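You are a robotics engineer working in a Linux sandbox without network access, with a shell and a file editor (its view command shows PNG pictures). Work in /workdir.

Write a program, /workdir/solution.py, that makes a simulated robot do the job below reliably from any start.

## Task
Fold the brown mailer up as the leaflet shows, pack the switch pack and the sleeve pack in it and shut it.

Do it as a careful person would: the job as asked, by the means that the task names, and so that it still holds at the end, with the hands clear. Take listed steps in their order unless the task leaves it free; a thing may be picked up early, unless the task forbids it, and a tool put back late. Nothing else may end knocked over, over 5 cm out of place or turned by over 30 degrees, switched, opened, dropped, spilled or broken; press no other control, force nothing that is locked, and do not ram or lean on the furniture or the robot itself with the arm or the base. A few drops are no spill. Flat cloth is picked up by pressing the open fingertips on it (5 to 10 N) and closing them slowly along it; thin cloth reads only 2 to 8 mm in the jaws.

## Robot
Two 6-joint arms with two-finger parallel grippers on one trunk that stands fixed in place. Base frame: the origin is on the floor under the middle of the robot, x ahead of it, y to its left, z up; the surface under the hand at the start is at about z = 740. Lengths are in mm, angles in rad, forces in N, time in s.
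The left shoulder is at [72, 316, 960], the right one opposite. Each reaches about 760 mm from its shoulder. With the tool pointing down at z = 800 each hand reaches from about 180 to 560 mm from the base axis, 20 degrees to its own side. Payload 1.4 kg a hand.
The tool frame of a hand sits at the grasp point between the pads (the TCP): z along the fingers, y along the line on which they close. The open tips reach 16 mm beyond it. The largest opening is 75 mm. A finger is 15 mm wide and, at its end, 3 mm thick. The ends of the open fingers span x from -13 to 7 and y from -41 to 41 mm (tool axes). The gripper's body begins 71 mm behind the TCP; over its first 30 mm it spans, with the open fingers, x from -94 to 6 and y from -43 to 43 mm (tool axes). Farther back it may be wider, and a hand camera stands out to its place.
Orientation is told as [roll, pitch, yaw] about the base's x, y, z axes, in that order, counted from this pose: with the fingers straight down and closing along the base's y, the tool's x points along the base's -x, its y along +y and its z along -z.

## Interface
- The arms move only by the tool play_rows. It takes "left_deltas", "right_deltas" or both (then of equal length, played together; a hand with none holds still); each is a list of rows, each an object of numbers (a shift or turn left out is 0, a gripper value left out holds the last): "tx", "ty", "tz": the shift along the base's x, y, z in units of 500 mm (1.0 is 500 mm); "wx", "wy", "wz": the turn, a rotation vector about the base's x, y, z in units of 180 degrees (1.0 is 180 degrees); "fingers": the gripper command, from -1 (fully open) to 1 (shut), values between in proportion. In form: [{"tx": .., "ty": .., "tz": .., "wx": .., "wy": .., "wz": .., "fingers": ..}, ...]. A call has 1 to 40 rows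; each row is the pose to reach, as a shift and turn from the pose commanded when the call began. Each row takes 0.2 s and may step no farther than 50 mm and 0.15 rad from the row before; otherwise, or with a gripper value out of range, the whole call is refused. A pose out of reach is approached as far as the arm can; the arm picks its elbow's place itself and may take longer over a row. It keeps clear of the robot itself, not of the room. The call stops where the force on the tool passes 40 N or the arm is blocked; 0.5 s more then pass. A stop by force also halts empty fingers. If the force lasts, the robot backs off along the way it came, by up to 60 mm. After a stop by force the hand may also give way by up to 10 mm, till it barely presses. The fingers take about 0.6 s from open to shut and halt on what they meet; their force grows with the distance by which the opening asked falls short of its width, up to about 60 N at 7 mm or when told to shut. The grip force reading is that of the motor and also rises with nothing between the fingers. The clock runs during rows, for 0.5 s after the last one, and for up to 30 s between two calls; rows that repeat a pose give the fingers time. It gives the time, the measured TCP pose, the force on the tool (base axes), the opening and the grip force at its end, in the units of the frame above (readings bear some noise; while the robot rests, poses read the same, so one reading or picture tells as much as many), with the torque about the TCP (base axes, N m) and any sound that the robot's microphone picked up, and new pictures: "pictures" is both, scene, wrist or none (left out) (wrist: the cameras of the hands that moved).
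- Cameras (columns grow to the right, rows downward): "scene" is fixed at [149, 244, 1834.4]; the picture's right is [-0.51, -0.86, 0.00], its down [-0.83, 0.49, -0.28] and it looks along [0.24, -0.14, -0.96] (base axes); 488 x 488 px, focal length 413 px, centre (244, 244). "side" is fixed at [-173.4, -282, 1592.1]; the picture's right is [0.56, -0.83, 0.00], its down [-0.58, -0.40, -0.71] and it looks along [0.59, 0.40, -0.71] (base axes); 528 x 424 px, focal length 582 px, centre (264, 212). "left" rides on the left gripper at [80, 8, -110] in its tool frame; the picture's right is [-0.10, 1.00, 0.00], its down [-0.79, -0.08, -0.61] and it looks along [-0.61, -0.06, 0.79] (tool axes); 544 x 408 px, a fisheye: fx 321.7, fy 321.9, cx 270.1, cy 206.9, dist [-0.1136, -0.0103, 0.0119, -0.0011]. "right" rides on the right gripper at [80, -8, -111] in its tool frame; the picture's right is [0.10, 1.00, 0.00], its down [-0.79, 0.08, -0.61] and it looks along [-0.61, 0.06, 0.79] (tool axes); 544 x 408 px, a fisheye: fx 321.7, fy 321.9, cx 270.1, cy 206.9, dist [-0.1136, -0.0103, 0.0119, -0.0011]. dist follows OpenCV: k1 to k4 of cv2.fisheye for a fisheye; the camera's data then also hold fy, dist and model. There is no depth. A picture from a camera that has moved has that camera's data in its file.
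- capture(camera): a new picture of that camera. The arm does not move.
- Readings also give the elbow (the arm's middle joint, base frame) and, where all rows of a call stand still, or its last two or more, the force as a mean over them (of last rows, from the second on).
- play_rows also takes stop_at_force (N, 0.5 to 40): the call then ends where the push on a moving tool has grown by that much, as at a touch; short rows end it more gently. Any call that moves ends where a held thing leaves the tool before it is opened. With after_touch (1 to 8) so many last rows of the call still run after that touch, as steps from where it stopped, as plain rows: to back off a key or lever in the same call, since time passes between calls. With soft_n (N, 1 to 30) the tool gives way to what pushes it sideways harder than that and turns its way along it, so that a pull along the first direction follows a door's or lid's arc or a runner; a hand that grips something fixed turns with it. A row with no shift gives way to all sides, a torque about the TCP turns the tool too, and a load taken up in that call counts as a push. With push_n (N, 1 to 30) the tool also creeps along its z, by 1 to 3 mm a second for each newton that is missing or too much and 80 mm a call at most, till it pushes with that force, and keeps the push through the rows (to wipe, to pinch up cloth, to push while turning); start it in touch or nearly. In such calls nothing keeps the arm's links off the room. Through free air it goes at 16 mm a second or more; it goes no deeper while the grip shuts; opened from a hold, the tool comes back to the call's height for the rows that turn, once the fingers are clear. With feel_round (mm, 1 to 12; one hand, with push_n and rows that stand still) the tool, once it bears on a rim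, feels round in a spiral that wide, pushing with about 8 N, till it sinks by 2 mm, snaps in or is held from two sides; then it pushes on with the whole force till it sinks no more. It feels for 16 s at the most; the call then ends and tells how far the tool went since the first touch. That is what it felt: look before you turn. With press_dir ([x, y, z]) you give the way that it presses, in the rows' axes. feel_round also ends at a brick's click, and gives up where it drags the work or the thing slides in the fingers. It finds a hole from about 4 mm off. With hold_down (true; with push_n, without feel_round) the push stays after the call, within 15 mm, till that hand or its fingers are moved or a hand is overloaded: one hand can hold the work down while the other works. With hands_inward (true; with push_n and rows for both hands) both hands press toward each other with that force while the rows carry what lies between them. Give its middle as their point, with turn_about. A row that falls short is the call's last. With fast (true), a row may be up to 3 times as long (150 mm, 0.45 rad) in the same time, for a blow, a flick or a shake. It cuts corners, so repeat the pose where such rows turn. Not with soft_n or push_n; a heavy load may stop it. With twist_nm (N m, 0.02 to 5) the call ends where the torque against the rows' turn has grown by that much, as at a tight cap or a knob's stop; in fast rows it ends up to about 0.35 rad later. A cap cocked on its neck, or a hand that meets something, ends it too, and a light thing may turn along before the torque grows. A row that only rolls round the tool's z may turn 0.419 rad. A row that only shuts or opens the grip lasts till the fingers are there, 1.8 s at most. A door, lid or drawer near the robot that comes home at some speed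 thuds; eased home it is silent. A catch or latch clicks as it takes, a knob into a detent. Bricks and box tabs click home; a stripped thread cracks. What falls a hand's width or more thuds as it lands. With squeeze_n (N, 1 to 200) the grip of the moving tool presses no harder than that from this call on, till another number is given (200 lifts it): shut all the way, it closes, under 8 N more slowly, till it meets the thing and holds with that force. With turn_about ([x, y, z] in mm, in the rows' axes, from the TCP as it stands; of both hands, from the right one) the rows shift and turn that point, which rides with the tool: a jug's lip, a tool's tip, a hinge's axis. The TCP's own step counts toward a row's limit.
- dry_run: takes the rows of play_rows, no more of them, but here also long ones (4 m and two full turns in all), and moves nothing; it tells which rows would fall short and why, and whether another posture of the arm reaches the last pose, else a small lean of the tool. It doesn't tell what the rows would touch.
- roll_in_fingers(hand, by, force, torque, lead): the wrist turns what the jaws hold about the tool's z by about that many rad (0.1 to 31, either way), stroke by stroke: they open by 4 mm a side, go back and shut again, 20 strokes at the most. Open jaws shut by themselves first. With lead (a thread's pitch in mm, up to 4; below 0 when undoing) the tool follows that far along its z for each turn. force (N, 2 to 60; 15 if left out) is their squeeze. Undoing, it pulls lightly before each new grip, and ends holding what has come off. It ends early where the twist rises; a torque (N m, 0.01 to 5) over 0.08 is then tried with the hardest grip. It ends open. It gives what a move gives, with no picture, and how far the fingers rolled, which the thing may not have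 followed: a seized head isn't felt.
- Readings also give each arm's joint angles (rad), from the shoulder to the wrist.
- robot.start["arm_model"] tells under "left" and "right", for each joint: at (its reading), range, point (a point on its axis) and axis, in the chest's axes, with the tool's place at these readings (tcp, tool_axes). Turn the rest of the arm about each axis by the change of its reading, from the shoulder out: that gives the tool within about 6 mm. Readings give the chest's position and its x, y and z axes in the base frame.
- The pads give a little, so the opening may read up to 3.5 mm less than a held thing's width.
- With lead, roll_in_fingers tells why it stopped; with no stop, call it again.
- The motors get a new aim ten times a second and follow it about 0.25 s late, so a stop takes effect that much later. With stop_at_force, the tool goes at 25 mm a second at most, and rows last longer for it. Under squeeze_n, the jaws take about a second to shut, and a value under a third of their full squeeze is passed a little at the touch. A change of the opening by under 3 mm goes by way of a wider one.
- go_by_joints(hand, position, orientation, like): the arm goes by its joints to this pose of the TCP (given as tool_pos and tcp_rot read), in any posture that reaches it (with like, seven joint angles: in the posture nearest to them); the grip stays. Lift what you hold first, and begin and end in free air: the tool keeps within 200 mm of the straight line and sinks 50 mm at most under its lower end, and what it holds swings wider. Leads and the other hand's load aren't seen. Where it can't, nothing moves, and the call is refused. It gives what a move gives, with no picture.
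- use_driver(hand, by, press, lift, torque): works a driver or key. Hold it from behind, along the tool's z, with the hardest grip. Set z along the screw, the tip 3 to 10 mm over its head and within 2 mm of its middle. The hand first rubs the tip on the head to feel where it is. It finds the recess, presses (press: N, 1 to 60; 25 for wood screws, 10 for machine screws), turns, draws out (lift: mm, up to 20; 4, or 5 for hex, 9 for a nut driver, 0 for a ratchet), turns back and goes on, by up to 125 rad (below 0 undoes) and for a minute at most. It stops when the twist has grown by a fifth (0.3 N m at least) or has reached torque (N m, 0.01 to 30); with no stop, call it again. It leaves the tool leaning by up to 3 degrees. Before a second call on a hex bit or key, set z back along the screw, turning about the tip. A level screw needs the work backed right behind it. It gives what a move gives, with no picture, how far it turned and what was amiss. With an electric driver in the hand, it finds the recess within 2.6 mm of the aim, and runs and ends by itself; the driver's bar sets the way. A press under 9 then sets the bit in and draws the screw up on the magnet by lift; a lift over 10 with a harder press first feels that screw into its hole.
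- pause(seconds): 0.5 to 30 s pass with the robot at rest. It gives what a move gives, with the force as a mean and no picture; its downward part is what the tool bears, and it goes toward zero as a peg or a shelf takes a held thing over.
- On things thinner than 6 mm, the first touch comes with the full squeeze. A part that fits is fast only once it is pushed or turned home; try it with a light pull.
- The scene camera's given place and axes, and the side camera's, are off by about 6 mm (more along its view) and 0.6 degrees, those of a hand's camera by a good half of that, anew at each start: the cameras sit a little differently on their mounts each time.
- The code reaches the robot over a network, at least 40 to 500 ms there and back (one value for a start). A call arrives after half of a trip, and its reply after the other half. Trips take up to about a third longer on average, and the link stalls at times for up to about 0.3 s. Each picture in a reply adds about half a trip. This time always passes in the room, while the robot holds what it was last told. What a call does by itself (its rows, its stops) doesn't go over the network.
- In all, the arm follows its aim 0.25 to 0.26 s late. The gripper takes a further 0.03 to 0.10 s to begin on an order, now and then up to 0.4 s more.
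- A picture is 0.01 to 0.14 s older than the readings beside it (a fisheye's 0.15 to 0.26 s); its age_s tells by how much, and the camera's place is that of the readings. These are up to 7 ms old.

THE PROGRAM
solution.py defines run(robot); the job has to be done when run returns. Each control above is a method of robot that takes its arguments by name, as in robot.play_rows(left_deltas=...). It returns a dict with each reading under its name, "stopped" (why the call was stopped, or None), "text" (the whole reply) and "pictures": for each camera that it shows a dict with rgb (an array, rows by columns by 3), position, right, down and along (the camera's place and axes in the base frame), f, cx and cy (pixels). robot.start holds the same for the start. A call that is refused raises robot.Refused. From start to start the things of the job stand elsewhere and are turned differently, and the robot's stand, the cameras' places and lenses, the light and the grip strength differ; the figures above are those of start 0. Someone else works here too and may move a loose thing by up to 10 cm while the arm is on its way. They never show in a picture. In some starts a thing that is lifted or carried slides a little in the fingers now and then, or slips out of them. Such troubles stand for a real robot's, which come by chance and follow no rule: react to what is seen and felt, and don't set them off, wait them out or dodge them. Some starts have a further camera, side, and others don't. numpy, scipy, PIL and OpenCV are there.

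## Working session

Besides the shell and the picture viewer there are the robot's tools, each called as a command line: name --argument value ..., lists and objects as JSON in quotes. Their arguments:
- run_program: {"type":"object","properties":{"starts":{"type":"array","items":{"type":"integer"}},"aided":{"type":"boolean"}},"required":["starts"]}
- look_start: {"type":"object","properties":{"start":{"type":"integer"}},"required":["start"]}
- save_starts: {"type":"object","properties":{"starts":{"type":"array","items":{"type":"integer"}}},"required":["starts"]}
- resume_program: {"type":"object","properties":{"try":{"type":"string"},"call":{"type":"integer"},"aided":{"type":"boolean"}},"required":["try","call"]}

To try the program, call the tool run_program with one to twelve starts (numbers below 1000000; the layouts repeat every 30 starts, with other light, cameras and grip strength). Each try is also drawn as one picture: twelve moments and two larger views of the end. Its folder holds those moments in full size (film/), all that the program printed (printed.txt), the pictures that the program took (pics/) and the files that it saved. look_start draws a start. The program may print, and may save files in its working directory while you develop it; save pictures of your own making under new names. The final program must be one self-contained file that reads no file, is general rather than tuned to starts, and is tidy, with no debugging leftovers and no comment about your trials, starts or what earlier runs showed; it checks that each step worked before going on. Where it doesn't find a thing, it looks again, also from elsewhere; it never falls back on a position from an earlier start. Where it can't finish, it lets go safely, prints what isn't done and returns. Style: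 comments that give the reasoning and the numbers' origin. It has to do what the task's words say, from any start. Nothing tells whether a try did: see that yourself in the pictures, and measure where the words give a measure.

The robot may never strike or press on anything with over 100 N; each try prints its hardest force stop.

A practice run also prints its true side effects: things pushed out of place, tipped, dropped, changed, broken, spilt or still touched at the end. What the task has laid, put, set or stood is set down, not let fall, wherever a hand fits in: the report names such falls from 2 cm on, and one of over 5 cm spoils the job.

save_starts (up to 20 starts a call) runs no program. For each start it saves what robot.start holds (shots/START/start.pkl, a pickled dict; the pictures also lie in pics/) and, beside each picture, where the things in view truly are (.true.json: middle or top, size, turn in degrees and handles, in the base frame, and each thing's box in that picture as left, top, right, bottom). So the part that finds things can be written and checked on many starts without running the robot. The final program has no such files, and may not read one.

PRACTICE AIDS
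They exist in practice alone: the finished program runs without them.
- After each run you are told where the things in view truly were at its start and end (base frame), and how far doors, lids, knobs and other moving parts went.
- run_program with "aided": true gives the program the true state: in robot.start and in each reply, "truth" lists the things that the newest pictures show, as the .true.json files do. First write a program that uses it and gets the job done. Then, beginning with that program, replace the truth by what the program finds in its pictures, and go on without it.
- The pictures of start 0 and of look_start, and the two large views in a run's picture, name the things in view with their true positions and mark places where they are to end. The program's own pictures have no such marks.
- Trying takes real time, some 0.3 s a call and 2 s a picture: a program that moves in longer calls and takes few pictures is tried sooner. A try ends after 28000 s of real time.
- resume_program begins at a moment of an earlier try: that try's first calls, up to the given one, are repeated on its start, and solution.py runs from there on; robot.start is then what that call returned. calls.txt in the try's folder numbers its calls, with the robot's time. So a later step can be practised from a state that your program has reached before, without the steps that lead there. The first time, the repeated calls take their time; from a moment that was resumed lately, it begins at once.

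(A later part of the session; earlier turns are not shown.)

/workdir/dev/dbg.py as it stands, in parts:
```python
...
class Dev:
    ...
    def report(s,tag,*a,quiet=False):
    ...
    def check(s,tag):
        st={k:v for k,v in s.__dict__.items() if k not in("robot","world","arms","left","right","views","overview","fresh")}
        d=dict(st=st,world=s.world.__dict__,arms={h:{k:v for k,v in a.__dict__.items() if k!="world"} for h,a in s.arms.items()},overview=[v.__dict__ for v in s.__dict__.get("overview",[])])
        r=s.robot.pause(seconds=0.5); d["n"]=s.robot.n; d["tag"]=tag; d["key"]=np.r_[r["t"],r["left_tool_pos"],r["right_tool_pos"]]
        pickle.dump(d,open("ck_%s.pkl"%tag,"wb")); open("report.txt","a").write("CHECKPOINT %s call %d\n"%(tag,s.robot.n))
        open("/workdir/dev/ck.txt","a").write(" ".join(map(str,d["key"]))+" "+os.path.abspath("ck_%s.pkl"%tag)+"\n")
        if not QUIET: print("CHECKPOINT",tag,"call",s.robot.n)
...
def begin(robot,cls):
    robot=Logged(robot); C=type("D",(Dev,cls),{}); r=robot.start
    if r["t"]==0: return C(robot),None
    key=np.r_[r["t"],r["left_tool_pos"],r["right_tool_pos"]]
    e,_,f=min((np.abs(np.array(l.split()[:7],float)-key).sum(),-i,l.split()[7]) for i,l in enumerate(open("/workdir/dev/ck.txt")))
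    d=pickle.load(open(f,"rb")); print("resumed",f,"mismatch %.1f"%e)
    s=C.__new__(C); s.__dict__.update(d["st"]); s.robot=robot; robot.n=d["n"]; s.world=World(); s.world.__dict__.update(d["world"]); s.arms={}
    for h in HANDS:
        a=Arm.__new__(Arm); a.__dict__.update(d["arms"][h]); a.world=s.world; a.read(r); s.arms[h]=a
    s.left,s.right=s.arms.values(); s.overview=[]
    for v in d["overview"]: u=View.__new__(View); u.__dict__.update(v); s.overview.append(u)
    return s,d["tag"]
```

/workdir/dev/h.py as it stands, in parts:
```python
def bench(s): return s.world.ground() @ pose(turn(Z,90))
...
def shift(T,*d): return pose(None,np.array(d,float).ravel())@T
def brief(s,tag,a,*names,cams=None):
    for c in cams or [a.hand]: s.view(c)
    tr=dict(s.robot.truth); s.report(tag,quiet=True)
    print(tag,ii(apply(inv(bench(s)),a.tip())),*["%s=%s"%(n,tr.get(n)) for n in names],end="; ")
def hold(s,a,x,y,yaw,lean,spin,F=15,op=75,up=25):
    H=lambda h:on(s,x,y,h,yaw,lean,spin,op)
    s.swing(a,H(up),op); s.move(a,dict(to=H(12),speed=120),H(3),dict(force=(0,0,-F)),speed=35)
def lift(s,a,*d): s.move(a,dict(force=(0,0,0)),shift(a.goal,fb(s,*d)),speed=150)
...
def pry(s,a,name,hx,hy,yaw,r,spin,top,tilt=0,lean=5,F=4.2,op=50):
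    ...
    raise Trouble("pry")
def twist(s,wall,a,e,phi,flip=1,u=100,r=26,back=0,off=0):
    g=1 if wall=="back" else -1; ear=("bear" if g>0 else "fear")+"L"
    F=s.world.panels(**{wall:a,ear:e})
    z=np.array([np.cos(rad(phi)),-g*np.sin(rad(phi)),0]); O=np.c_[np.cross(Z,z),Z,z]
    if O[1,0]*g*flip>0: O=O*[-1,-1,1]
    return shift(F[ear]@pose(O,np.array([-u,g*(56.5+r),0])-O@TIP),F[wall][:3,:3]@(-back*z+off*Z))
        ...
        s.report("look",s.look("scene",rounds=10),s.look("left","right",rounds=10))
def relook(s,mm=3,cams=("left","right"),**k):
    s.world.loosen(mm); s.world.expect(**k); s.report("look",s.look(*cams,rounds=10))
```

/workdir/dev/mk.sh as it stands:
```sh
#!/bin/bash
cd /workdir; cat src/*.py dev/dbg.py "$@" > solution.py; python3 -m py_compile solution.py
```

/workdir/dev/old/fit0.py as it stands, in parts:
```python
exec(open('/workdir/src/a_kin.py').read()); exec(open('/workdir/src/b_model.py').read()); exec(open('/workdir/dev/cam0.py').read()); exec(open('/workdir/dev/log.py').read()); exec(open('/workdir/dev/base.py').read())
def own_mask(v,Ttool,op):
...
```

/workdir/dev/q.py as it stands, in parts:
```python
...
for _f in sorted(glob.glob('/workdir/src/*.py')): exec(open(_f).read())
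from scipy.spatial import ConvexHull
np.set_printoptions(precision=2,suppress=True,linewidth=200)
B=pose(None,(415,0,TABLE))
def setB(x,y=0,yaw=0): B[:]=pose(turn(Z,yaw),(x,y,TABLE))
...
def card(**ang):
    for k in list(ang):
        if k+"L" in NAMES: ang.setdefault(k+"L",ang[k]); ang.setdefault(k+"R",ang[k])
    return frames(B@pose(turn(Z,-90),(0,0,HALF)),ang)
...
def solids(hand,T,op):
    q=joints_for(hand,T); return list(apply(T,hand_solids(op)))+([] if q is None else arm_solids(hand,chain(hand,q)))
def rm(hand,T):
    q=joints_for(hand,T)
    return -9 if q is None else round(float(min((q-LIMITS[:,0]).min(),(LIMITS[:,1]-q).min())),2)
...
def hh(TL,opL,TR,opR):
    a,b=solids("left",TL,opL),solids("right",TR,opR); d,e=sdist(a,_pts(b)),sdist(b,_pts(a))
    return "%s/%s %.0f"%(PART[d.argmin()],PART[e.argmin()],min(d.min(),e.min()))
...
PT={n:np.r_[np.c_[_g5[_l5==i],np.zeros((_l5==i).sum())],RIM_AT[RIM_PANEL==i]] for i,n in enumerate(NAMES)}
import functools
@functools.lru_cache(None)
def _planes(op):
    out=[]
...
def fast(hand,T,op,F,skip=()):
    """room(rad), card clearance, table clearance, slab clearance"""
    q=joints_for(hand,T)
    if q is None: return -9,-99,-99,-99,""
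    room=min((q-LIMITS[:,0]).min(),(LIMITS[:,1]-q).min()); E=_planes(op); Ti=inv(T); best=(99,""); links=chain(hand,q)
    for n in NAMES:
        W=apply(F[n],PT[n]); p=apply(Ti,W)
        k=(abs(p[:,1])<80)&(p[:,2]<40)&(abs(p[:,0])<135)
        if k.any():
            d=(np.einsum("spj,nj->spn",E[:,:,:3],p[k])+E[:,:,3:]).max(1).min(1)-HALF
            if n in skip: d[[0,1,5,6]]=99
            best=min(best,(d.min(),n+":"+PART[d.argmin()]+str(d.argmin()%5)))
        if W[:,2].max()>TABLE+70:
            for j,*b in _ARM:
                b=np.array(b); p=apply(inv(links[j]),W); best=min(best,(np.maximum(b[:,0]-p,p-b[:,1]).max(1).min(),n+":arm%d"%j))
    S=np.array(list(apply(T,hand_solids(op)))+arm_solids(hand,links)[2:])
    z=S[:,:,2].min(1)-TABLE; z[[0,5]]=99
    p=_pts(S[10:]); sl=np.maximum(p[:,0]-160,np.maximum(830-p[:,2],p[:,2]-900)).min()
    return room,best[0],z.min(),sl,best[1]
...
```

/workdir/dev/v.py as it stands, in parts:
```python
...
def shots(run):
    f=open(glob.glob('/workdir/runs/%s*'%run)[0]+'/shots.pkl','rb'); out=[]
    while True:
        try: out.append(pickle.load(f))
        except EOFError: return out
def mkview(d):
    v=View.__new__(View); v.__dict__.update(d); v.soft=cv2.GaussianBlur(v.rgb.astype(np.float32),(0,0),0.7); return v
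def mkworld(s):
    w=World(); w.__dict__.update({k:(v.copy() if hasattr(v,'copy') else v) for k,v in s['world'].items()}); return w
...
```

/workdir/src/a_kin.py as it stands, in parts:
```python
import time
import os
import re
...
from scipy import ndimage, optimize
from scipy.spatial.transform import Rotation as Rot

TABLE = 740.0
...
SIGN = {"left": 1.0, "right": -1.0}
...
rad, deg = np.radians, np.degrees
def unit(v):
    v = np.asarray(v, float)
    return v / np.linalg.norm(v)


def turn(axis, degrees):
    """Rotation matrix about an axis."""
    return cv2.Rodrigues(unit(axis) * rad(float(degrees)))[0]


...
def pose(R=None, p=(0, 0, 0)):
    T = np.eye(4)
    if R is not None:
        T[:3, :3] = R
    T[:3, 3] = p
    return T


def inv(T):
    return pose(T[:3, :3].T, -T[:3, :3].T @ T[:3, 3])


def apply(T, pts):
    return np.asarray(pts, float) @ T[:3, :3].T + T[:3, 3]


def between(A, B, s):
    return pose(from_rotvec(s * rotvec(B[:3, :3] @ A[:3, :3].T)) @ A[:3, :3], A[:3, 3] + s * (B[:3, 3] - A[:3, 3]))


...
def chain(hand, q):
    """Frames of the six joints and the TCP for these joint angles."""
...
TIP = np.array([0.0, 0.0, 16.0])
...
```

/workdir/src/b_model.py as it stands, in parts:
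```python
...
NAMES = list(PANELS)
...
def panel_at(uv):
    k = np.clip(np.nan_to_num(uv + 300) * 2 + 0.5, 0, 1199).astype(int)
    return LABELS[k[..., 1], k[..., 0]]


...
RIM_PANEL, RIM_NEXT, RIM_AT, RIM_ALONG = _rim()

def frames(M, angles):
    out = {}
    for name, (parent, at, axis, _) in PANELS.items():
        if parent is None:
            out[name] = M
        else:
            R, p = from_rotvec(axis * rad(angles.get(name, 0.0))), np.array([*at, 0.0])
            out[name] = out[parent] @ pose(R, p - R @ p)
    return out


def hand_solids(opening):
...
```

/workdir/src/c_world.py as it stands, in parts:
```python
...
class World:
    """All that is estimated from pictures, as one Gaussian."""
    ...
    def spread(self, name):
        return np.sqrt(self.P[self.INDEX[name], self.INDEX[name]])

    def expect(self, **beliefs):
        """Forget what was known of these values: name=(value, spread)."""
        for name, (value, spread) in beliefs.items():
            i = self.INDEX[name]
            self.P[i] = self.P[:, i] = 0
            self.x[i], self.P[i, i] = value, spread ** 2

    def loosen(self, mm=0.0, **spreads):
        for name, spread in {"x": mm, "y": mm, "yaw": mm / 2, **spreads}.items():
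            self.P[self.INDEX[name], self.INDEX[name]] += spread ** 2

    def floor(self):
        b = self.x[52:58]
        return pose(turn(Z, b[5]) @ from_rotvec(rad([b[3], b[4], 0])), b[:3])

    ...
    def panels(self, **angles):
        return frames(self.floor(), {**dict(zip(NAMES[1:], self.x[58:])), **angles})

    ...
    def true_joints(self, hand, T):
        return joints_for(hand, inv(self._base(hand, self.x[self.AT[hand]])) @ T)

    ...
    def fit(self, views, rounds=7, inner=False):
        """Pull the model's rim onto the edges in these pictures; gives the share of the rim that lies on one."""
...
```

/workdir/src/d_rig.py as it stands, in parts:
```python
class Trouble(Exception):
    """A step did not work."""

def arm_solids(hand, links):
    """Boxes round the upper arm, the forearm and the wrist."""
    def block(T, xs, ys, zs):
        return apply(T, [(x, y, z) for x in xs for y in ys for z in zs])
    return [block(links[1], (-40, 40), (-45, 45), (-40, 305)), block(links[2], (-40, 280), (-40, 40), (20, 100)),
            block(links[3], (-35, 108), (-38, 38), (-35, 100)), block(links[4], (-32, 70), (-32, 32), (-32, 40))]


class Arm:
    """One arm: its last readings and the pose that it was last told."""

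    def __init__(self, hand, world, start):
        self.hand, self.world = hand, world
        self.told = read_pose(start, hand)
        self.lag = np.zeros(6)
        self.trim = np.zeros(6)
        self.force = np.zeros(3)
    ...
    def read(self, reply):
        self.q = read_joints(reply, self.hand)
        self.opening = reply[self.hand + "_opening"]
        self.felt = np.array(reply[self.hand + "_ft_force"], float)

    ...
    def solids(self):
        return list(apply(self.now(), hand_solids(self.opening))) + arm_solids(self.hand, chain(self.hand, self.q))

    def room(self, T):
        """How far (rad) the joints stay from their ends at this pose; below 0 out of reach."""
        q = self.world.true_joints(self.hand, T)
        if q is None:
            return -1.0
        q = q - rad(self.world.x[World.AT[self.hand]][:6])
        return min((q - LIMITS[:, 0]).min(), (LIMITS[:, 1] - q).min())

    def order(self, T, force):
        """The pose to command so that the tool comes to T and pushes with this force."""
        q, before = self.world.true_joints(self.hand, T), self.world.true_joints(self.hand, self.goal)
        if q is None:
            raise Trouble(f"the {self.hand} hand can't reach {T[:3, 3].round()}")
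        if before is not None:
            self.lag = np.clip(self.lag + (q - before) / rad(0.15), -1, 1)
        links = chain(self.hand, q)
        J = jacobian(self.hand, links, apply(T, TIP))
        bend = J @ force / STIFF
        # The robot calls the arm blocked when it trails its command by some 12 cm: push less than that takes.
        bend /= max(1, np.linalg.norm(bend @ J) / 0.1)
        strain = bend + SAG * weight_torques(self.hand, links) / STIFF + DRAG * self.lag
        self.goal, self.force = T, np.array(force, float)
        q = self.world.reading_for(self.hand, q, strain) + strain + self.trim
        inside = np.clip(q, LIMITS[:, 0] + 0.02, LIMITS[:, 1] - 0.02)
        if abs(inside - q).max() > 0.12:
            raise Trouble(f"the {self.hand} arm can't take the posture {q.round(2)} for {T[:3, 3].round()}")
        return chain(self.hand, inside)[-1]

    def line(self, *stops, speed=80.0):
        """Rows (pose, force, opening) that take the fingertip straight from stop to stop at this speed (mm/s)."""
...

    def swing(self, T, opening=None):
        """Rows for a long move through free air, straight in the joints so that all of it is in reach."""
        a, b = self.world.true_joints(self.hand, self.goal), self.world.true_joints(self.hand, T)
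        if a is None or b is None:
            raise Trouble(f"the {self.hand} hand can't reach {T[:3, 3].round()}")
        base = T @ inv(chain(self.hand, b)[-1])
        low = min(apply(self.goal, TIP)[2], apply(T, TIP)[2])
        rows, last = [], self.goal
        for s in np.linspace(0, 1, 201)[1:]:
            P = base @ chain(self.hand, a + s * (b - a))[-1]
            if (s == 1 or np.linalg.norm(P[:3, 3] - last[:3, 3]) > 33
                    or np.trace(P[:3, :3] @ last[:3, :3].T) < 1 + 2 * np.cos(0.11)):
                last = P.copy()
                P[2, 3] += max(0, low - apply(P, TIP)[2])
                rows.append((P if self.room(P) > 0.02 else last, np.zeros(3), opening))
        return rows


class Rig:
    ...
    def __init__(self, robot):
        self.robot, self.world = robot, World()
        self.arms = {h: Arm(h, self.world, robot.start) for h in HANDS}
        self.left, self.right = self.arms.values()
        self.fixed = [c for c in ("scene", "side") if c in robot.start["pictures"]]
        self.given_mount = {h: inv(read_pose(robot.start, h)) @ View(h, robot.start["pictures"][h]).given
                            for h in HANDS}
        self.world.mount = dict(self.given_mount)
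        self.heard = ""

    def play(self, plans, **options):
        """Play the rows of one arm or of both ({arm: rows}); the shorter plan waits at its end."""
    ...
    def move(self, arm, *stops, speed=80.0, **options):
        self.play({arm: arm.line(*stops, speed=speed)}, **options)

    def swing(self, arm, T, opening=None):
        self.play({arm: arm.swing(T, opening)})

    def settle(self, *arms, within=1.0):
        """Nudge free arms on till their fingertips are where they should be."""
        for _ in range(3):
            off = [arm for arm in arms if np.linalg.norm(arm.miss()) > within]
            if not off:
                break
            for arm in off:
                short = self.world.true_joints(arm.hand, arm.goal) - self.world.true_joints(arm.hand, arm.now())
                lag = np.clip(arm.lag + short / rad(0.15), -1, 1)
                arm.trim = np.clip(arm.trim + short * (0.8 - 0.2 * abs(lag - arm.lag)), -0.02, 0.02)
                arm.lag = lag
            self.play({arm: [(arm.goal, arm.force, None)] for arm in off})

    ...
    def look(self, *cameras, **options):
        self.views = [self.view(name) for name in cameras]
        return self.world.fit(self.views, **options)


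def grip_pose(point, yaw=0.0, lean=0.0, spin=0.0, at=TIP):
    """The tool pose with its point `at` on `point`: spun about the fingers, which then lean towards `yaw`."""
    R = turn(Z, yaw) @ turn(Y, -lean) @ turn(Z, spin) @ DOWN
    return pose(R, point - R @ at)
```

```bash
cd /workdir
python3 - <<'E'
import re
s=open('/workdir/dev/h.py').read()
a=s.index('def twist('); b=s.index('def relook(')
s=s[:a]+'''def twist(s,arm,wall,a,e,phi,flip=1,u=112,r=38,out=0,off=0,M=None):
    g=1 if wall=="back" else -1; sg=SIGN[arm.hand]; ear=("bear" if g>0 else "fear")+arm.hand[0].upper()
    F=frames(s.world.floor() if M is None else M,{wall:a,ear:e})
    z=np.array([sg*np.cos(rad(phi)),-g*np.sin(rad(phi)),0]); O=np.c_[np.cross(Z,z),Z,z]
    if O[1,0]*g*flip>0: O=O*[-1,-1,1]
    return F[ear]@pose(O,np.array([-sg*u,g*(56.5+r),0])-O@TIP-out*z+off*Z)
def drag(s,x0,y0=0,psi=0,span=175,n=1,ratio=0.75):
    L,R=s.left,s.right; w=s.world; G=pose(turn(Z,psi),(x0,y0,TABLE))
    for k in range(n):
        B=bench(s); down={}; go={}
        for a in (L,R):
            g=SIGN[a.hand]; p=apply(B,(0,g*span,3)); d=(apply(G,(0,g*span,3))-p)/ratio
            T=grip_pose(p+Z,-g*60,20,g*10); F=3.3*unit(d)-5*Z
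            down[a]=a.swing(shift(T,0,0,20),0); go[a]=(T,d,F)
        s.play(down)
        s.play({a:a.line(dict(to=T,speed=35),dict(force=-5*Z),dict(force=F),dict(to=shift(T,d),force=F,rows=10),dict(force=F,rows=2),dict(force=-3*Z,rows=2),speed=200) for a,(T,d,F) in go.items()})
        s.play({a:a.line(shift(a.goal,0,0,60),speed=150) for a in (L,R)})
        w.expect(x=(x0,12),y=(y0,12),yaw=(psi-90,5))
        s.report("look",s.look("scene",rounds=10),s.look("left","right",rounds=10))
'''+s[b:]
open('/workdir/dev/h.py','w').write(s)
E
cat > dev/e9.py <<'E'
def run(robot):
    s,tag=begin(robot,Setup)
    L,R=s.left,s.right; w=s.world
    if tag=="back":
        w.expect(x=(400,12),y=(-25,12),yaw=(-83,5),back=(74,4),lid=(0,2),wingL=(2,4))
        s.report("look",s.look("scene",rounds=10),s.look("left","right",rounds=10))
        lift(s,L,0,60,30)
        drag(s,428,-37,20)
        hold(s,L,0,163,-90,35,0,18); relook(s,2)
        pry(s,R,"fearR",-82,-90,90,52.3,-90,72); relook(s,1,fearR=(35,8)); s.check("pried")
    M0=w.floor(); M1=pose(turn(Z,-74),(398,-39,M0[2,3]))
    E=lambda a:np.interp(a,(0,45,90,147),(40,40,-3,-22)); W=lambda a,k=None,**kw:twist(s,R,"front",a,E(a),38,-1,M=between(M0,M1,min(a/45,1) if k is None else k),**kw)
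    s.swing(R,W(0,out=60),36); s.move(R,W(0),speed=50); brief(s,"in",R,"fearR","front","M")
    s.move(R,dict(open=0,rows=3),dict(rows=2)); brief(s,"grip",R,"fearR","front","M"); print(R.opening)
    lift(s,L,0,40,60)
    t0=0
    for top in (45,92,125,147):
        s.move(R,*[dict(to=W(t),force=(0,0,-min(9,2+t/12))) for t in np.linspace(t0,top,7)]); t0=top; brief(s,"a%d"%top,R,"front","fearR","M",cams=["side","left"]); print(R.opening)
    s.move(R,*[dict(to=W(t),force=(0,0,-(t-65)/8)) for t in np.linspace(t0,74,12)]); s.move(R,dict(open=36,rows=3),W(74,out=70))
    w.expect(x=(398,10),y=(-39,10),yaw=(-74,6),front=(74,4),fearR=(20,12),back=(73,3))
    s.report("look",s.look("scene",rounds=10),s.look("left","right",rounds=10)); s.check("front")
E
bash dev/mk.sh dev/h.py dev/e9.py
```

```text
(no output)
```

resume_program --try "runs/041_start26" --call 135 --aided true

```text
start 26: the program ran to its end; ended at 238 s after 46 calls; force stops 0; side effects: none; picture: runs/045_start26/film.png
truly, at the start (base frame, mm): brown mailer middle [392.0, 27.0, 742.0], turned -76.0 degrees; switch pack middle [404.0, -317.0, 749.0], turned -107.0 degrees; brown mailer inside top [395.0, 28.0, 743.0], turned -76.0 degrees; sleeve pack middle [565.0, 377.0, 748.0], turned 3.0 degrees; brown mailer right front ear middle [336.0, -105.0, 742.0], turned to -0.0 degrees (shut 90.0, open 0.0); brown mailer right outer wall middle [421.0, -93.0, 742.0], turned to -0.0 degrees (shut 90.0, open 0.0); brown mailer right wall top middle [429.0, -126.0, 742.0], turned to -0.0 degrees (shut 90.0, open 0.0); brown mailer right inner wall middle [437.0, -158.0, 742.0], turned to -0.0 degrees (shut 90.0, open 0.0); brown mailer front wall middle [307.0, 7.0, 742.0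], turned to -0.0 degrees (shut 90.0, open 0.0); brown mailer right back ear middle [502.0, -64.0, 742.0], turned to -0.0 degrees (shut 90.0, open 0.0); brown mailer back wall middle [476.0, 48.0, 742.0], turned to -0.0 degrees (shut 90.0, open 0.0); brown mailer left front ear middle [281.0, 119.0, 742.0], turned to -0.0 degrees (shut 90.0, open 0.0); brown mailer left inner wall middle [346.0, 213.0, 742.0], turned to -0.0 degrees (shut 90.0, open 0.0); brown mailer left outer wall middle [362.0, 148.0, 742.0], turned to -0.0 degrees (shut 90.0, open 0.0); brown mailer right lid wing middle [584.0, -33.0, 742.0], turned to -0.0 degrees (shut 90.0, open 0.0); brown mailer left wall top middle [354.0, 181.0, 742.0], turned to -0.0 degrees (shut 90.0, open 0.0)
truly, at the end (base frame, mm): brown mailer middle [380.0, -29.0, 742.0], turned -69.0 degrees; switch pack middle [347.0, -325.0, 749.0], turned -118.0 degrees; brown mailer inside top [384.0, -27.0, 743.0], turned -69.0 degrees; sleeve pack middle [565.0, 377.0, 748.0], turned 3.0 degrees; brown mailer left back ear middle [403.0, 103.0, 768.0], turned to 0.9 degrees (shut 90.0, open 0.0); brown mailer left inner wall middle [313.0, 150.0, 742.0], turned to 0.7 degrees (shut 90.0, open 0.0); brown mailer right front ear middle [363.0, -158.0, 770.0], turned to 7.1 degrees (shut 90.0, open 0.0); brown mailer left wall top middle [324.0, 119.0, 742.0], turned to -0.7 degrees (shut 90.0, open 0.0); brown mailer left lid wing middle [440.0, 106.0, 848.0], turned to 0.9 degrees (shut 90.0, open 0.0); brown mailer right inner wall middle [448.0, -207.0, 744.0], turned to 1.2 degrees (shut 90.0, open 0.0); brown mailer left outer wall middle [336.0, 87.0, 742.0], turned to 0.0 degrees (shut 90.0, open 0.0); brown mailer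 right wall top middle [436.0, -176.0, 742.0], turned to 1.2 degrees (shut 90.0, open 0.0); brown mailer right outer wall middle [424.0, -145.0, 742.0], turned to 0.5 degrees (shut 90.0, open 0.0); brown mailer left front ear middle [279.0, 56.0, 769.0], turned to -1.2 degrees (shut 90.0, open 0.0); brown mailer right back ear middle [485.0, -112.0, 768.0], turned to -1.1 degrees (shut 90.0, open 0.0); brown mailer right lid wing middle [515.0, -90.0, 848.0], turned to -1.2 degrees (shut 90.0, open 0.0)
truly, parts that move: brown mailer right front ear turns from 90 (shut) to 0 (open) degrees: -0 at the start, -17.7 to 80.9 on the way, 7.1 at the end; brown mailer right outer wall turns from 90 (shut) to 0 (open) degrees: -0 at the start, -0 to 2.2 on the way, 0.5 at the end; brown mailer right wall top turns from 90 (shut) to 0 (open) degrees: -0 at the start, -0.1 to 1.3 on the way, 1.2 at the end; brown mailer right inner wall turns from 90 (shut) to 0 (open) degrees: -0 at the start, -0 to 1.2 on the way, 1.2 at the end; brown mailer front wall turns from 90 (shut) to 0 (open) degrees: -0 at the start, -0 to 140.9 on the way, 74 at the end; brown mailer right back ear turns from 90 (shut) to 0 (open) degrees: -0 at the start, -1.2 to -0 on the way, -1.1 at the end; brown mailer back wall turns from 90 (shut) to 0 (open) degrees: -0 at the start, -0 to 73.3 on the way, 68.8 at the end; brown mailer left front ear turns from 90 (shut) to 0 (open) degrees: -0 at the start, -7.7 to 1.2 on the way, -1.2 at the end
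resumed /workdir/runs/041_start26/ck_back.pkl mismatch 0.9
138 t0 look 0.98 0.81 | 402.4 -30.4 -81.2 back=74 || M=(403, -25, 741, -81, 0) bearL=1.1 bearR=-1.2 fearL=1.2 fearR=1.1 wingL=1.0 wingR=-1.3
145 t189 look 0.68 0.81 | 429.9 -39.4 -69.7 back=73 || M=(430, -34, 741, -69, 0) bearL=1.0 bearR=-1.2 fearL=1.2 fearR=1.1 wingL=1.0 wingR=-1.3
149 t194 look 0.76 | 430.2 -39.4 -69.7 back=73 || M=(430, -34, 742, -69, 0) bearL=1.0 bearR=-1.2 fearL=1.2 fearR=1.1 wingL=1.0 wingR=-1.3
pry (-83,-74,45) fearR=80.9; off (-82,-94,61) fearR=39.8 M=(430, -34, 742, -69, 0); 156 t204 look 0.77 | 430.1 -39.8 -69.7 back=73 fearR=40 || M=(430, -34, 742, -69, 0) bearL=1.0 bearR=-1.2 fearL=1.1 fearR=40 innerL=1.1 wingL=1.0
CHECKPOINT pried call 157
in (-94,-110,20) fearR=39.8 front=0.0 M=(430, -34, 742, -69, 0); grip (-91,-109,19) fearR=39.5 front=0.4 M=(430, -34, 742, -69, 0); 2.0
a45 (-88,-99,36) front=38.2 fearR=41.3 M=(424, -33, 741, -74, 0); 2.2
a92 (-71,-105,42) front=81.2 fearR=5.3 M=(443, -35, 744, -82, 1); 2.1
a125 (-65,-104,32) front=121.5 fearR=-6.9 M=(438, -36, 741, -85, 0); 2.1
a147 (-54,-102,30) front=140.9 fearR=-17.7 M=(433, -31, 741, -81, 0); 2.1
180 t235 look 0.98 0.76 | 381.1 -34.4 -69.6 front=74 back=67 fearR=6 || M=(380, -29, 742, -69, 0) bearR=-1.1 fearL=-1.2 fearR=7 innerR=1.2 topR=1.2 wingR=-1.2
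CHECKPOINT front call 181
```

```bash
cd /workdir/dev; python3 v.py 045 3 0.75 a45:side a92:side a147:side a92:left a147:left m 180:left; tail -8 ../runs/045*/joints.txt | cut -c1-330
```

```text
161 r  5 | mv   0.56   0.27  -0.47  -0.26   0.73   0.06 | strain   0.36   1.08  -0.07  -0.93   0.22   0.32 | lag   1.00   1.00  -1.00  -1.00   1.00   1.00 | short   0.09   0.42   0.53  -0.55  -0.09  -0.14 | F   0.00   0.00   0.00 | felt  -2.30  -1.60   2.90 | miss   3.95  -0.89   2.65 | q  -0.07   0.65   2.43  -0.50   0.62   0.2
163 l  8 | mv  -5.67 -15.36   2.18  14.09  -2.41  -5.79 | strain  -0.14  -0.52   0.21   0.83  -0.39  -0.13 | lag  -1.00  -1.00   1.00   1.00  -1.00  -1.00 | short   0.17   0.17  -0.16   0.44   0.17   0.35 | F   0.00   0.00   0.00 | felt   2.80  -1.60  -1.80 | miss   1.61   0.19   0.93 | q   0.32   0.23   2.31   0.21   1.15  -0.8
164 r 13 | mv   7.45   1.09 -28.42  57.47  17.19   8.65 | strain   0.38   2.29   0.51   3.65   3.82   1.06 | lag   1.00   1.00  -1.00   1.00   1.00   1.00 | short   0.12   0.46   0.66   5.32  -0.51   1.50 | F   0.00   0.00  -5.75 | felt  -1.10  -0.90   4.70 | miss  25.30  -1.42  -2.15 | q   0.06   0.67   1.93   0.50   0.92   0.4
167 r 13 | mv  -7.51  11.69  -7.16  11.12 -11.29  43.83 | strain  -0.55   2.64   2.07   1.28   7.41   2.42 | lag  -1.00  -1.00   1.00  -1.00  -0.19   1.00 | short  -0.30   1.59   1.26   5.90  -0.06   1.71 | F   0.00   0.00  -9.00 | felt   5.20   0.80   9.10 | miss  26.11  -0.88   2.70 | q  -0.07   0.87   1.80   0.69   0.73   1.1
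170 r  7 | mv   1.78   8.65 -14.04  22.69   4.53  27.62 | strain   1.13   2.03   0.44  -1.63   8.73   1.59 | lag   1.00   1.00  -1.00   1.00   1.00   1.00 | short   0.93  -0.68   0.53   3.22   1.90  -0.31 | F   0.00   0.00  -9.00 | felt  -3.70  -1.10   7.50 | miss  14.66  -2.50  -3.93 | q  -0.04   1.02   1.56   1.09   0.81   1.6
173 r  7 | mv   2.41   6.25 -13.87  15.99   4.47  15.18 | strain   1.11   3.23  -0.16  -2.75   7.45   3.60 | lag   1.00   1.00  -1.00   1.00   1.00   1.00 | short   0.91   0.50  -0.10   3.18   1.75   1.27 | F   0.00   0.00  -9.00 | felt  -4.80  -3.40  10.90 | miss  14.18  -1.67   0.41 | q   0.00   1.13   1.32   1.37   0.88   1.9
176 r 23 | mv  -2.92 -13.46  25.27 -28.19  -7.39 -62.40 | strain   0.46  -0.04  -0.52  -2.68   0.55  -1.68 | lag   1.00  -1.00  -1.00   1.00   1.00  -1.00 | short   0.20   0.45   0.01  -2.77  -0.69  -1.23 | F   0.00   0.00  -1.12 | felt  -1.90  -0.90   1.70 | miss  -5.36  -1.49   5.39 | q  -0.05   0.90   1.76   0.88   0.75   0.8
177 r  8 | mv  -7.68  -1.03  -9.68  15.70   2.52 -11.00 | strain  -0.33  -0.89  -0.34   0.33   0.38  -0.53 | lag  -1.00  -1.00  -1.00   1.00   1.00  -1.00 | short  -0.06  -0.23   0.28  -0.08   0.06  -0.10 | F   0.00   0.00   0.00 | felt  -0.40   1.00  -1.20 | miss   0.81   0.34  -0.44 | q  -0.18   0.88   1.59   1.15   0.80   0.6
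```

View /workdir/dev/a.png

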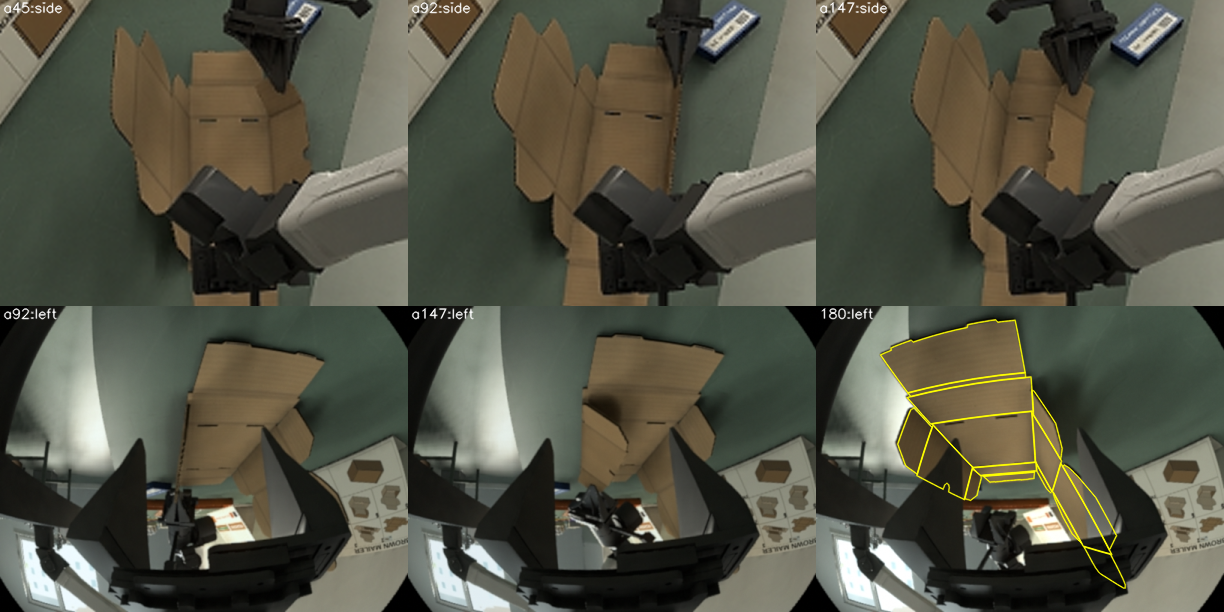

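```bash
cd /workdir/dev; python3 - <<'E'
from v import *
for s in shots("045"):
    if not s['views']: continue
    w=mkworld(s); tr=s['truth']; M=tr.get('M')
    w.expect(back=(72,4),lid=(0,1),x=(M[0],2),y=(M[1]-5.5,2),yaw=(M[3]-.5,1.5),**{k:(v,1) for k,v in tr.items() if k not in("M","back","lid")})
    sh=w.fit([mkview(d) for d in s['views']],rounds=10); print(s['n'],s['tag'],[d['name'] for d in s['views']],"%.2f back %.1f±%.1f lid %.1f"%(sh,w['back'],w.spread('back'),w['lid']),tr.get('back'))
E
cd ../runs/045*; ls film | head -20
```

```text
138 look ['scene', 'left', 'right'] 0.88 back 73.7±0.3 lid -0.9 None
145 look ['scene', 'left', 'right'] 0.96 back 69.2±0.4 lid -0.4 None
149 look ['left', 'right'] 0.87 back 69.3±0.5 lid -0.2 None
152 pry ['right'] 0.97 back 69.1±0.7 lid -0.2 None
154 off ['right'] 0.99 back 68.9±0.6 lid -0.2 None
156 look ['left', 'right'] 0.88 back 69.0±0.5 lid -0.2 None
160 in ['right'] 0.80 back 69.4±0.8 lid -0.4 None
162 grip ['right'] 0.83 back 69.5±0.8 lid -0.2 None
166 a45 ['side', 'left'] 0.95 back 68.5±0.5 lid 0.2 None
169 a92 ['side', 'left'] 0.89 back 67.5±0.5 lid -0.1 None
172 a125 ['side', 'left'] 0.90 back 68.4±0.5 lid -0.2 None
175 a147 ['side', 'left'] 0.93 back 68.2±0.5 lid -0.0 None
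180 look ['scene', 'left', 'right'] 0.91 back 66.7±0.3 lid -0.8 None
00_178s.png
01_179s.png
02_179s.png
03_190s.png
04_190s.png
05_203s.png
06_203s.png
07_215s.png
08_228s.png
09_236s.png
10_236s.png
11_238s.png
```

```bash
cd /workdir; python3 - <<'E'
s=open('src/d_rig.py').read()
a=s.index('def arm_solids'); b=s.index('class Arm:')
s=s[:a]+'''# Boxes round the upper arm, the forearm and the two wrist links: link, lower corner, upper corner.
ARM_BOXES = ((1, (-40, -45, -40), (40, 45, 305)), (2, (-40, -40, 20), (280, 40, 100)),
             (3, (-35, -38, -35), (108, 38, 100)), (4, (-32, -32, -32), (70, 32, 40)))


def lattice(low, high, step=1e9):
    """Points all through a box, its corners at least."""
    axes = [np.linspace(a, b, 2 + int((b - a) / step)) for a, b in zip(low, high)]
    return np.stack(np.meshgrid(*axes, indexing="ij"), -1).reshape(-1, 3)


def arm_solids(links):
    return [apply(links[k], lattice(low, high)) for k, low, high in ARM_BOXES]


def crust(solids):
    """Points on and between the corners of these solids."""
    solids, s = np.array(solids), np.array([0, 0.25, 0.5])[:, None]
    return (solids[:, :, None, None] * s + solids[:, None, :, None] * (1 - s)).reshape(-1, 3)


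@functools.lru_cache(None)
def hand_planes(opening):
    planes = [np.unique(ConvexHull(solid).equations.round(4), axis=0) for solid in hand_solids(opening)]
    return np.array([np.resize(p, (10, 4)) for p in planes])


'''+s[b:]
s=s.replace("arm_solids(self.hand, chain(self.hand, self.q))","arm_solids(chain(self.hand, self.q))")
s=s.replace('''    def order(self, T, force):''','''    def clearance(self, T, opening, points):
        """How far the hand and the wrist at T stay from these points, the table and the robot's own mount."""
        q = self.world.true_joints(self.hand, T)
        if q is None:
            return -99.0
        links, planes = chain(self.hand, q), hand_planes(round(opening))
        links = [T @ inv(links[-1]) @ link for link in links]
        corners = np.array([*apply(T, hand_solids(opening)), *arm_solids(links)[2:]])
        p = crust(corners[10:])
        gaps = [corners[10:, :, 2].min() - TABLE, np.maximum(p[:, 0] - 160, abs(p[:, 2] - 865) - 35).min()]
        p = apply(inv(T), points)
        p = p[(abs(p - (7, 0, -92)) < (135, 95, 140)).all(1)]
        if len(p):
            gaps.append((planes[..., :3] @ p.T + planes[..., 3:]).max(1).min())
        high = points[points[:, 2] > TABLE + 50]
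        for k, lower, upper in ARM_BOXES[1:] if len(high) else ():
            p = apply(inv(links[k]), high)
            gaps.append(np.maximum(lower - p, p - upper).max(1).min())
        return min(gaps)

    def order(self, T, force):''')
s=s.replace('''    def swing(self, T, opening=None):
        """Rows for a long move through free air, straight in the joints so that all of it is in reach."""
        a, b = self.world.true_joints(self.hand, self.goal), self.world.true_joints(self.hand, T)''','''    def swing(self, T, opening=None, start=None):
        """Rows for a long move through free air, straight in the joints so that all of it is in reach."""
        start = self.goal if start is None else start
        a, b = self.world.true_joints(self.hand, start), self.world.true_joints(self.hand, T)''')
s=s.replace("low = min(apply(self.goal, TIP)[2], apply(T, TIP)[2])\n        rows, last = [], self.goal","low = min(apply(start, TIP)[2], apply(T, TIP)[2])\n        rows, last = [], start")
s=s.replace("np.linspace(0, 1, 201)[1:]","np.linspace(0, 1, 2 + int(abs(b - a).sum() / 0.03))[1:]")
s=s.replace('''    def settle(self''','''    def obstacles(self, arm):
        """Points on all that this arm must keep off: the mailer, the other things and the other arm."""
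        F = self.world.panels()
        other = self.right if arm is self.left else self.left
        return np.concatenate([apply(F[name], SKIN[name]) for name in NAMES] + list(self.things.values())
                              + [np.unique((crust(other.solids()) / 8).round(), axis=0) * 8])

    def travel(self, arm, T, opening=None):
        """Go to T by the shortest of a few ways, up and outward at either end, that keeps clear of everything."""
        points = self.obstacles(arm)
        widths = {round(arm.opening), round(arm.opening if opening is None else opening)}

        def gap(P):
            return min(arm.clearance(P, width, points) for width in widths)
        shifts = np.array([(0, 0, 0), (0, 0, 50), (0, 60, 15), (-20, 0, 100), (0, 70, 70), (-40, 40, 130),
                           (0, 130, 40), (-30, 150, 120)]) * (1, SIGN[arm.hand], 1)
        ends = [[pose(None, d) @ E for d in shifts] + [E @ pose(None, -70 * Z)] for E in (arm.goal, T)]
        shifts = np.r_[shifts, [70 * Z]]
        tight = [(apply(E, TIP), E[:3, :3], gap(E)) for E in (arm.goal, T)]

        @functools.lru_cache(None)
        def leg(a, b):
            """A leg's rows, and by how much it comes too near: 12 mm are asked, less close to a tight end."""
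            A, B = ends[a[0]][a[1]], ends[b[0]][b[1]]
            if a == b:
                return [], 0.0
            if any(k[1] and arm.room(ends[k[0]][k[1]]) < 0.05 for k in (a, b)):
                return [], 99.0
            rows, worst = arm.swing(B, opening, A), 0.0
            for P, Q in zip([A] + [row[0] for row in rows], [row[0] for row in rows]):
                for E in (between(P, Q, 0.5), Q):
                    asked = min(12, *(g - 1 + 0.12 * np.linalg.norm(apply(E, TIP) - p) for p, _, g in tight))
                    worst = max(worst, asked - gap(E))
            return rows, worst
        best = (np.inf, None)
        lengths = np.linalg.norm(shifts, axis=1)
        for i, j in sorted(np.ndindex(len(shifts), len(shifts)), key=lambda k: lengths[k[0]] + lengths[k[1]]):
            legs = [leg((0, 0), (0, i)), leg((1, j), (1, 0))]
            if max(worst for _, worst in legs) < best[0]:
                legs.insert(1, leg((0, i), (1, j)))
                best = min(best, (max(worst for _, worst in legs), sum((rows for rows, _ in legs), [])), key=lambda b: b[0])
            if best[0] <= 0:
                break
        if best[0] > 12:
            raise Trouble(f"the {arm.hand} hand finds no clear way to {T[:3, 3].round()}")
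        self.play({arm: best[1]})

    def settle(self''')
s=s.replace('self.heard = ""\n\n    def play','self.heard, self.things = "", {}\n\n    def play')
open('src/d_rig.py','w').write(s)
s=open('src/a_kin.py').read()
s=s.replace("import time\n","import functools\nimport time\n").replace("from scipy.spatial.transform","from scipy.spatial import ConvexHull\nfrom scipy.spatial.transform")
open('src/a_kin.py','w').write(s)
s=open('src/b_model.py').read()
s=s.replace('''def frames(M''','''def _skin():
    grid = np.stack(np.meshgrid(np.arange(-224, 224, 7.0), np.arange(-118, 284, 7.0), [0.0]), -1).reshape(-1, 3)
    return {name: np.r_[grid[panel_at(grid[:, :2]) == i], RIM_AT[RIM_PANEL == i]] for i, name in enumerate(NAMES)}


SKIN = _skin()


def frames(M''')
open('src/b_model.py','w').write(s)
s=open('dev/dbg.py').read()
s=s.replace('s=C.__new__(C); s.__dict__','s=C.__new__(C); s.things={}; s.__dict__')
open('dev/dbg.py','w').write(s)
s=open('dev/q.py').read()
s=s.replace("arm_solids(hand,chain(hand,q))","arm_solids(chain(hand,q))").replace("arm_solids(hand,links)","arm_solids(links)")
open('dev/q.py','w').write(s)
s=open('dev/h.py').read()
s=s.replace("s.swing(a,","s.travel(a,").replace("down[a]=a.swing(shift(T,0,0,20),0);","s.travel(a,shift(T,0,0,20),0);").replace("        s.play(down)\n","")
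s=s.replace("s.world.loosen(mm); s.world","s.world.loosen(mm,back=2,front=2); s.world")
open('dev/h.py','w').write(s)
E
cd dev; python3 - <<'E'
from q import *
setB(420,0,0); A=dict(front=74,back=70)
def f(h,T,op,**k): r=fast(h,T,op,card(**{**A,**k})); return "room %.2f card %.0f %s table %.0f slab %.0f"%(r[0],r[1],r[4],r[2],r[3])
for lean in (20,28,34): print("hold",lean,f("right",P(10,-35,14,0,lean,0),75))
# ear sweep: finger tip on outer face at r from ear hinge, height h
for ear,wall in (("fearL","front"),("bearL","back")):
  g=1 if wall=="back" else -1
  for yaw,lean,spin in ((-90,30,0),(-90,30,90),(-60,35,60),(-45,40,45),(-45,40,0),(-30,35,-60),(-60,35,-30),(-60,30,150)):
    out=[]
    for e in (-15,30,70,110,140):
        F=card(**{**A,ear:e}); p=apply(F[ear],(-125,g*(56.5+30),-6)); T=pose(None,p)@grip_pose(np.zeros(3),yaw,lean,spin)
        r=fast("left",T,0,F,(ear,)); out.append("%.1f %3.0f %-12s"%(r[0],r[1],r[4]))
    print(ear,yaw,lean,spin,"|".join(out),hh(T,0,P(10,-35,3,0,28,0),75))
E
```

```text
hold 20 room 1.06 card 8 floor:f+0 table 41 slab 116
hold 28 room 1.23 card 6 floor:f+0 table 39 slab 102
hold 34 room 1.16 card 6 floor:f+0 table 36 slab 94
fearL -90 30 0 0.8  18 outerL:f+0  |0.9  20 outerL:f+0  |0.9  26 front:f-0   |1.0  26 front:f-0   |1.1  18 front:f-0    w1/w1 -6
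fearL -90 30 90 0.9  21 outerL:f+0  |1.0  22 outerL:f+0  |1.0  14 wingL:f-3   |1.0   6 wingL:f+3   |1.1   8 wingL:f+3    body/w1 25
fearL -60 35 60 0.6  20 outerL:f+0  |0.7  20 outerL:f+0  |0.8  22 outerL:f+0  |0.9  23 floor:f+0   |0.8  16 fearL:f+2    w1/w1 24
fearL -45 40 45 0.4  22 outerL:f+0  |0.5  19 outerL:f+0  |0.6  20 front:f-0   |0.7  18 fearL:f+2   |0.7  11 front:f+0    w1/w1 21
fearL -45 40 0 0.4  22 outerL:f+0  |0.5  19 outerL:f+0  |0.6  23 outerL:f-0  |0.7  15 front:f-1   |0.7   5 front:f-1    f-/fore 11
fearL -30 35 -60 0.4  19 front:f+0   |0.5  17 front:f+0   |0.6  16 front:f-1   |0.7  15 front:f-1   |0.7   6 front:f-1    body/w1 2
fearL -60 35 -30 0.5  19 outerL:f+0  |0.6  18 outerL:f+0  |0.7  22 outerL:f+0  |0.7  22 floor:f+0   |0.8  14 front:f-1    body/w1 8
fearL -60 30 150 0.2  19 front:f+0   |0.2  19 front:f+0   |0.2  27 front:f+0   |0.1  25 fearL:f+2   |0.0  16 front:f+1    cam/w1 15
bearL -90 30 0 0.8 -17 wingL:body0 |0.8   1 wingL:body0 |0.9  11 tuck:arm3   |0.9   7 tuck:arm3   |0.9  -1 tuck:arm3    body/w1 -4
bearL -90 30 90 0.7  -6 wingL:body0 |0.8  -5 wingL:body0 |0.8 -15 wingL:body0 |0.9 -17 wingL:body0 |0.8 -18 wingL:body0  body/f+ 32
bearL -60 35 60 1.1  -4 wingL:body0 |1.1   7 wingL:body0 |1.1   7 wingL:f-3   |1.1   1 wingL:f+3   |1.2  -5 wingL:body0  body/f+ 34
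bearL -45 40 45 1.1   2 wingL:body0 |1.0  17 outerL:f+0  |0.9  22 outerL:f+0  |1.0  18 wingL:f+4   |1.0   9 wingL:f+4    w2/w1 22
bearL -45 40 0 1.1  -1 wingL:f+2   |1.0  18 wingL:f+3   |0.9  25 outerL:f+0  |0.9  21 back:f+0    |1.0  16 lid:body0    body/w1 -7
bearL -30 35 -60 1.0  11 wingL:f+0   |0.9  18 outerL:f-0  |0.9  23 outerL:f+0  |0.9  23 back:f+0    |1.0  16 back:f+0     w1/w1 -38
bearL -60 35 -30 0.9   3 wingL:body0 |0.9  17 outerL:f-0  |1.0  23 back:f+0    |1.0  22 back:f+0    |1.1  16 back:f+0     w2/w1 -4
bearL -60 30 150 0.3  16 wingL:f-1   |0.3  18 wingL:body0 |0.2  24 back:f-0    |0.1  23 back:f-0    |0.1  16 back:f-0     cam/w1 -18
```

```bash
cd /workdir/dev; cat >> q.py <<'E'
_W=World()
def mkarm(hand):
    a=Arm.__new__(Arm); a.hand=hand; a.world=_W; return a
def other(hand,T,op): return np.unique((crust(solids(hand,T,op))/8).round(),axis=0)*8
def best(hand,samples,op,grid,oth=None,n=3,at=TIP):
    """samples: (world point, frames, skip)"""
    out=[]; A=mkarm(hand)
    for g in grid:
        w=(99,"")
        for k,(p,F,skip) in enumerate(samples):
            T=pose(None,p)@pose(B[:3,:3])@grip_pose(np.zeros(3),*g,at=np.array(at,float))
            if rm(hand,T)<0.15: w=(-99,"room"); break
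            r=fast(hand,T,op,F,skip); w=min(w,(r[1],r[4]+"@%d"%k),(r[2],"table"),(r[3]-10,"slab"),(r[0]*100-10,"room"))
            if oth is not None: w=min(w,(A.clearance(T,op,oth)-15,"arm@%d"%k))
            if w[0]<-10: break
        out.append((round(w[0]),g,w[1]))
    return sorted(out,reverse=True)[:n]
import itertools
def grid(*a): return list(itertools.product(*a))
E
python3 - <<'E'
from q import *
setB(420,0,0); A=dict(front=74,back=72)
O=other("right",P(0,-163,3,90,35,0),75)
for ear,wall in (("fearL","front"),("bearL","back")):
    g=1 if wall=="back" else -1
    S=[(apply(F,(-125,g*(56.5+34),-6)),F,(ear,)) for e in (-20,30,70,110,140) for F in [card(**{**A,ear:e})]]
    print(ear,best("left",S,0,grid(range(-120,1,15),(20,30,40,50),range(-180,180,30)),O,6))
A.update(fear=73,bear=73,outerR=50)
O=np.r_[other("left",P(0,85,45,-90,30,90),0),other("left",P(0,190,60,-90,5,90),50)]
for y in (-25,-40):
  for op in (75,40):
    print(y,op,best("right",[(apply(B,(5,y,4)),card(**A),("floor",))],op,grid(range(0,91,15),(10,20,28,35),range(-90,91,15)),O,4))
E
```

```text
Traceback (most recent call last):
  File "<stdin>", line 6, in <module>
  File "<string>", line 51, in apply
KeyError: (slice(None, 3, None), slice(None, 3, None))
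```

```bash
cd /workdir/dev; python3 - <<'E'
from q import *
setB(420,0,0); A=dict(front=74,back=72)
O=other("right",P(0,-163,3,90,35,0),75)
for ear,wall in (("fearL","front"),("bearL","back")):
    g=1 if wall=="back" else -1
    S=[(apply(F[ear],(-125,g*(56.5+34),-6)),F,(ear,)) for e in (-20,30,70,110,140) for F in [card(**{**A,ear:e})]]
    print(ear,best("left",S,0,grid(range(-120,1,15),(20,30,40,50),range(-180,180,30)),O,6))
A.update(fear=73,bear=73,outerR=50)
O=np.r_[other("left",P(0,85,45,-90,30,90),0),other("left",P(0,190,60,-90,5,90),50)]
for y in (-25,-40):
  for op in (75,40):
    print(y,op,best("right",[(apply(B,(5,y,4)),card(**A),("floor",))],op,grid(range(0,91,15),(10,20,28,35),range(-90,91,15)),O,4))
E
```

```text
fearL [(19, (-75, 30, 150), 'front:f+0@4'), (19, (-105, 40, 0), 'front:f-0@4'), (19, (-105, 30, 0), 'front:f-0@4'), (18, (-60, 30, 60), 'arm@0'), (18, (-60, 20, 60), 'front:f+0@4'), (18, (-75, 40, -30), 'front:f-0@4')]
bearL [(18, (-45, 50, 90), 'back:f+0@4'), (17, (-30, 50, 90), 'fearL:body0@3'), (16, (-15, 40, 90), 'back:f-0@4'), (16, (-30, 40, 90), 'wingL:body0@0'), (15, (0, 40, 60), 'front:cam3@1'), (13, (-15, 50, 90), 'fearL:body0@3')]
-25 75 [(10, (15, 28, 0), 'fearR:f-2@0'), (10, (0, 28, 15), 'arm@0'), (10, (0, 28, 0), 'fearR:f-2@0'), (9, (0, 28, -15), 'fearR:f-2@0')]
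-25 40 [(19, (0, 28, 0), 'arm@0'), (19, (0, 28, -15), 'front:f-2@0'), (18, (15, 28, 0), 'fearR:f-2@0'), (18, (0, 35, 0), 'fearR:f-2@0')]
-40 75 [(9, (30, 28, 0), 'lid:f-3@0'), (9, (15, 28, 15), 'front:f+2@0'), (8, (0, 28, 15), 'fearR:f-2@0'), (7, (45, 10, 30), 'arm@0')]
-40 40 [(16, (30, 28, 0), 'lid:f-3@0'), (16, (0, 28, 15), 'fearR:body0@0'), (13, (15, 28, 15), 'front:f+2@0'), (12, (15, 20, 30), 'lid:f-3@0')]
```

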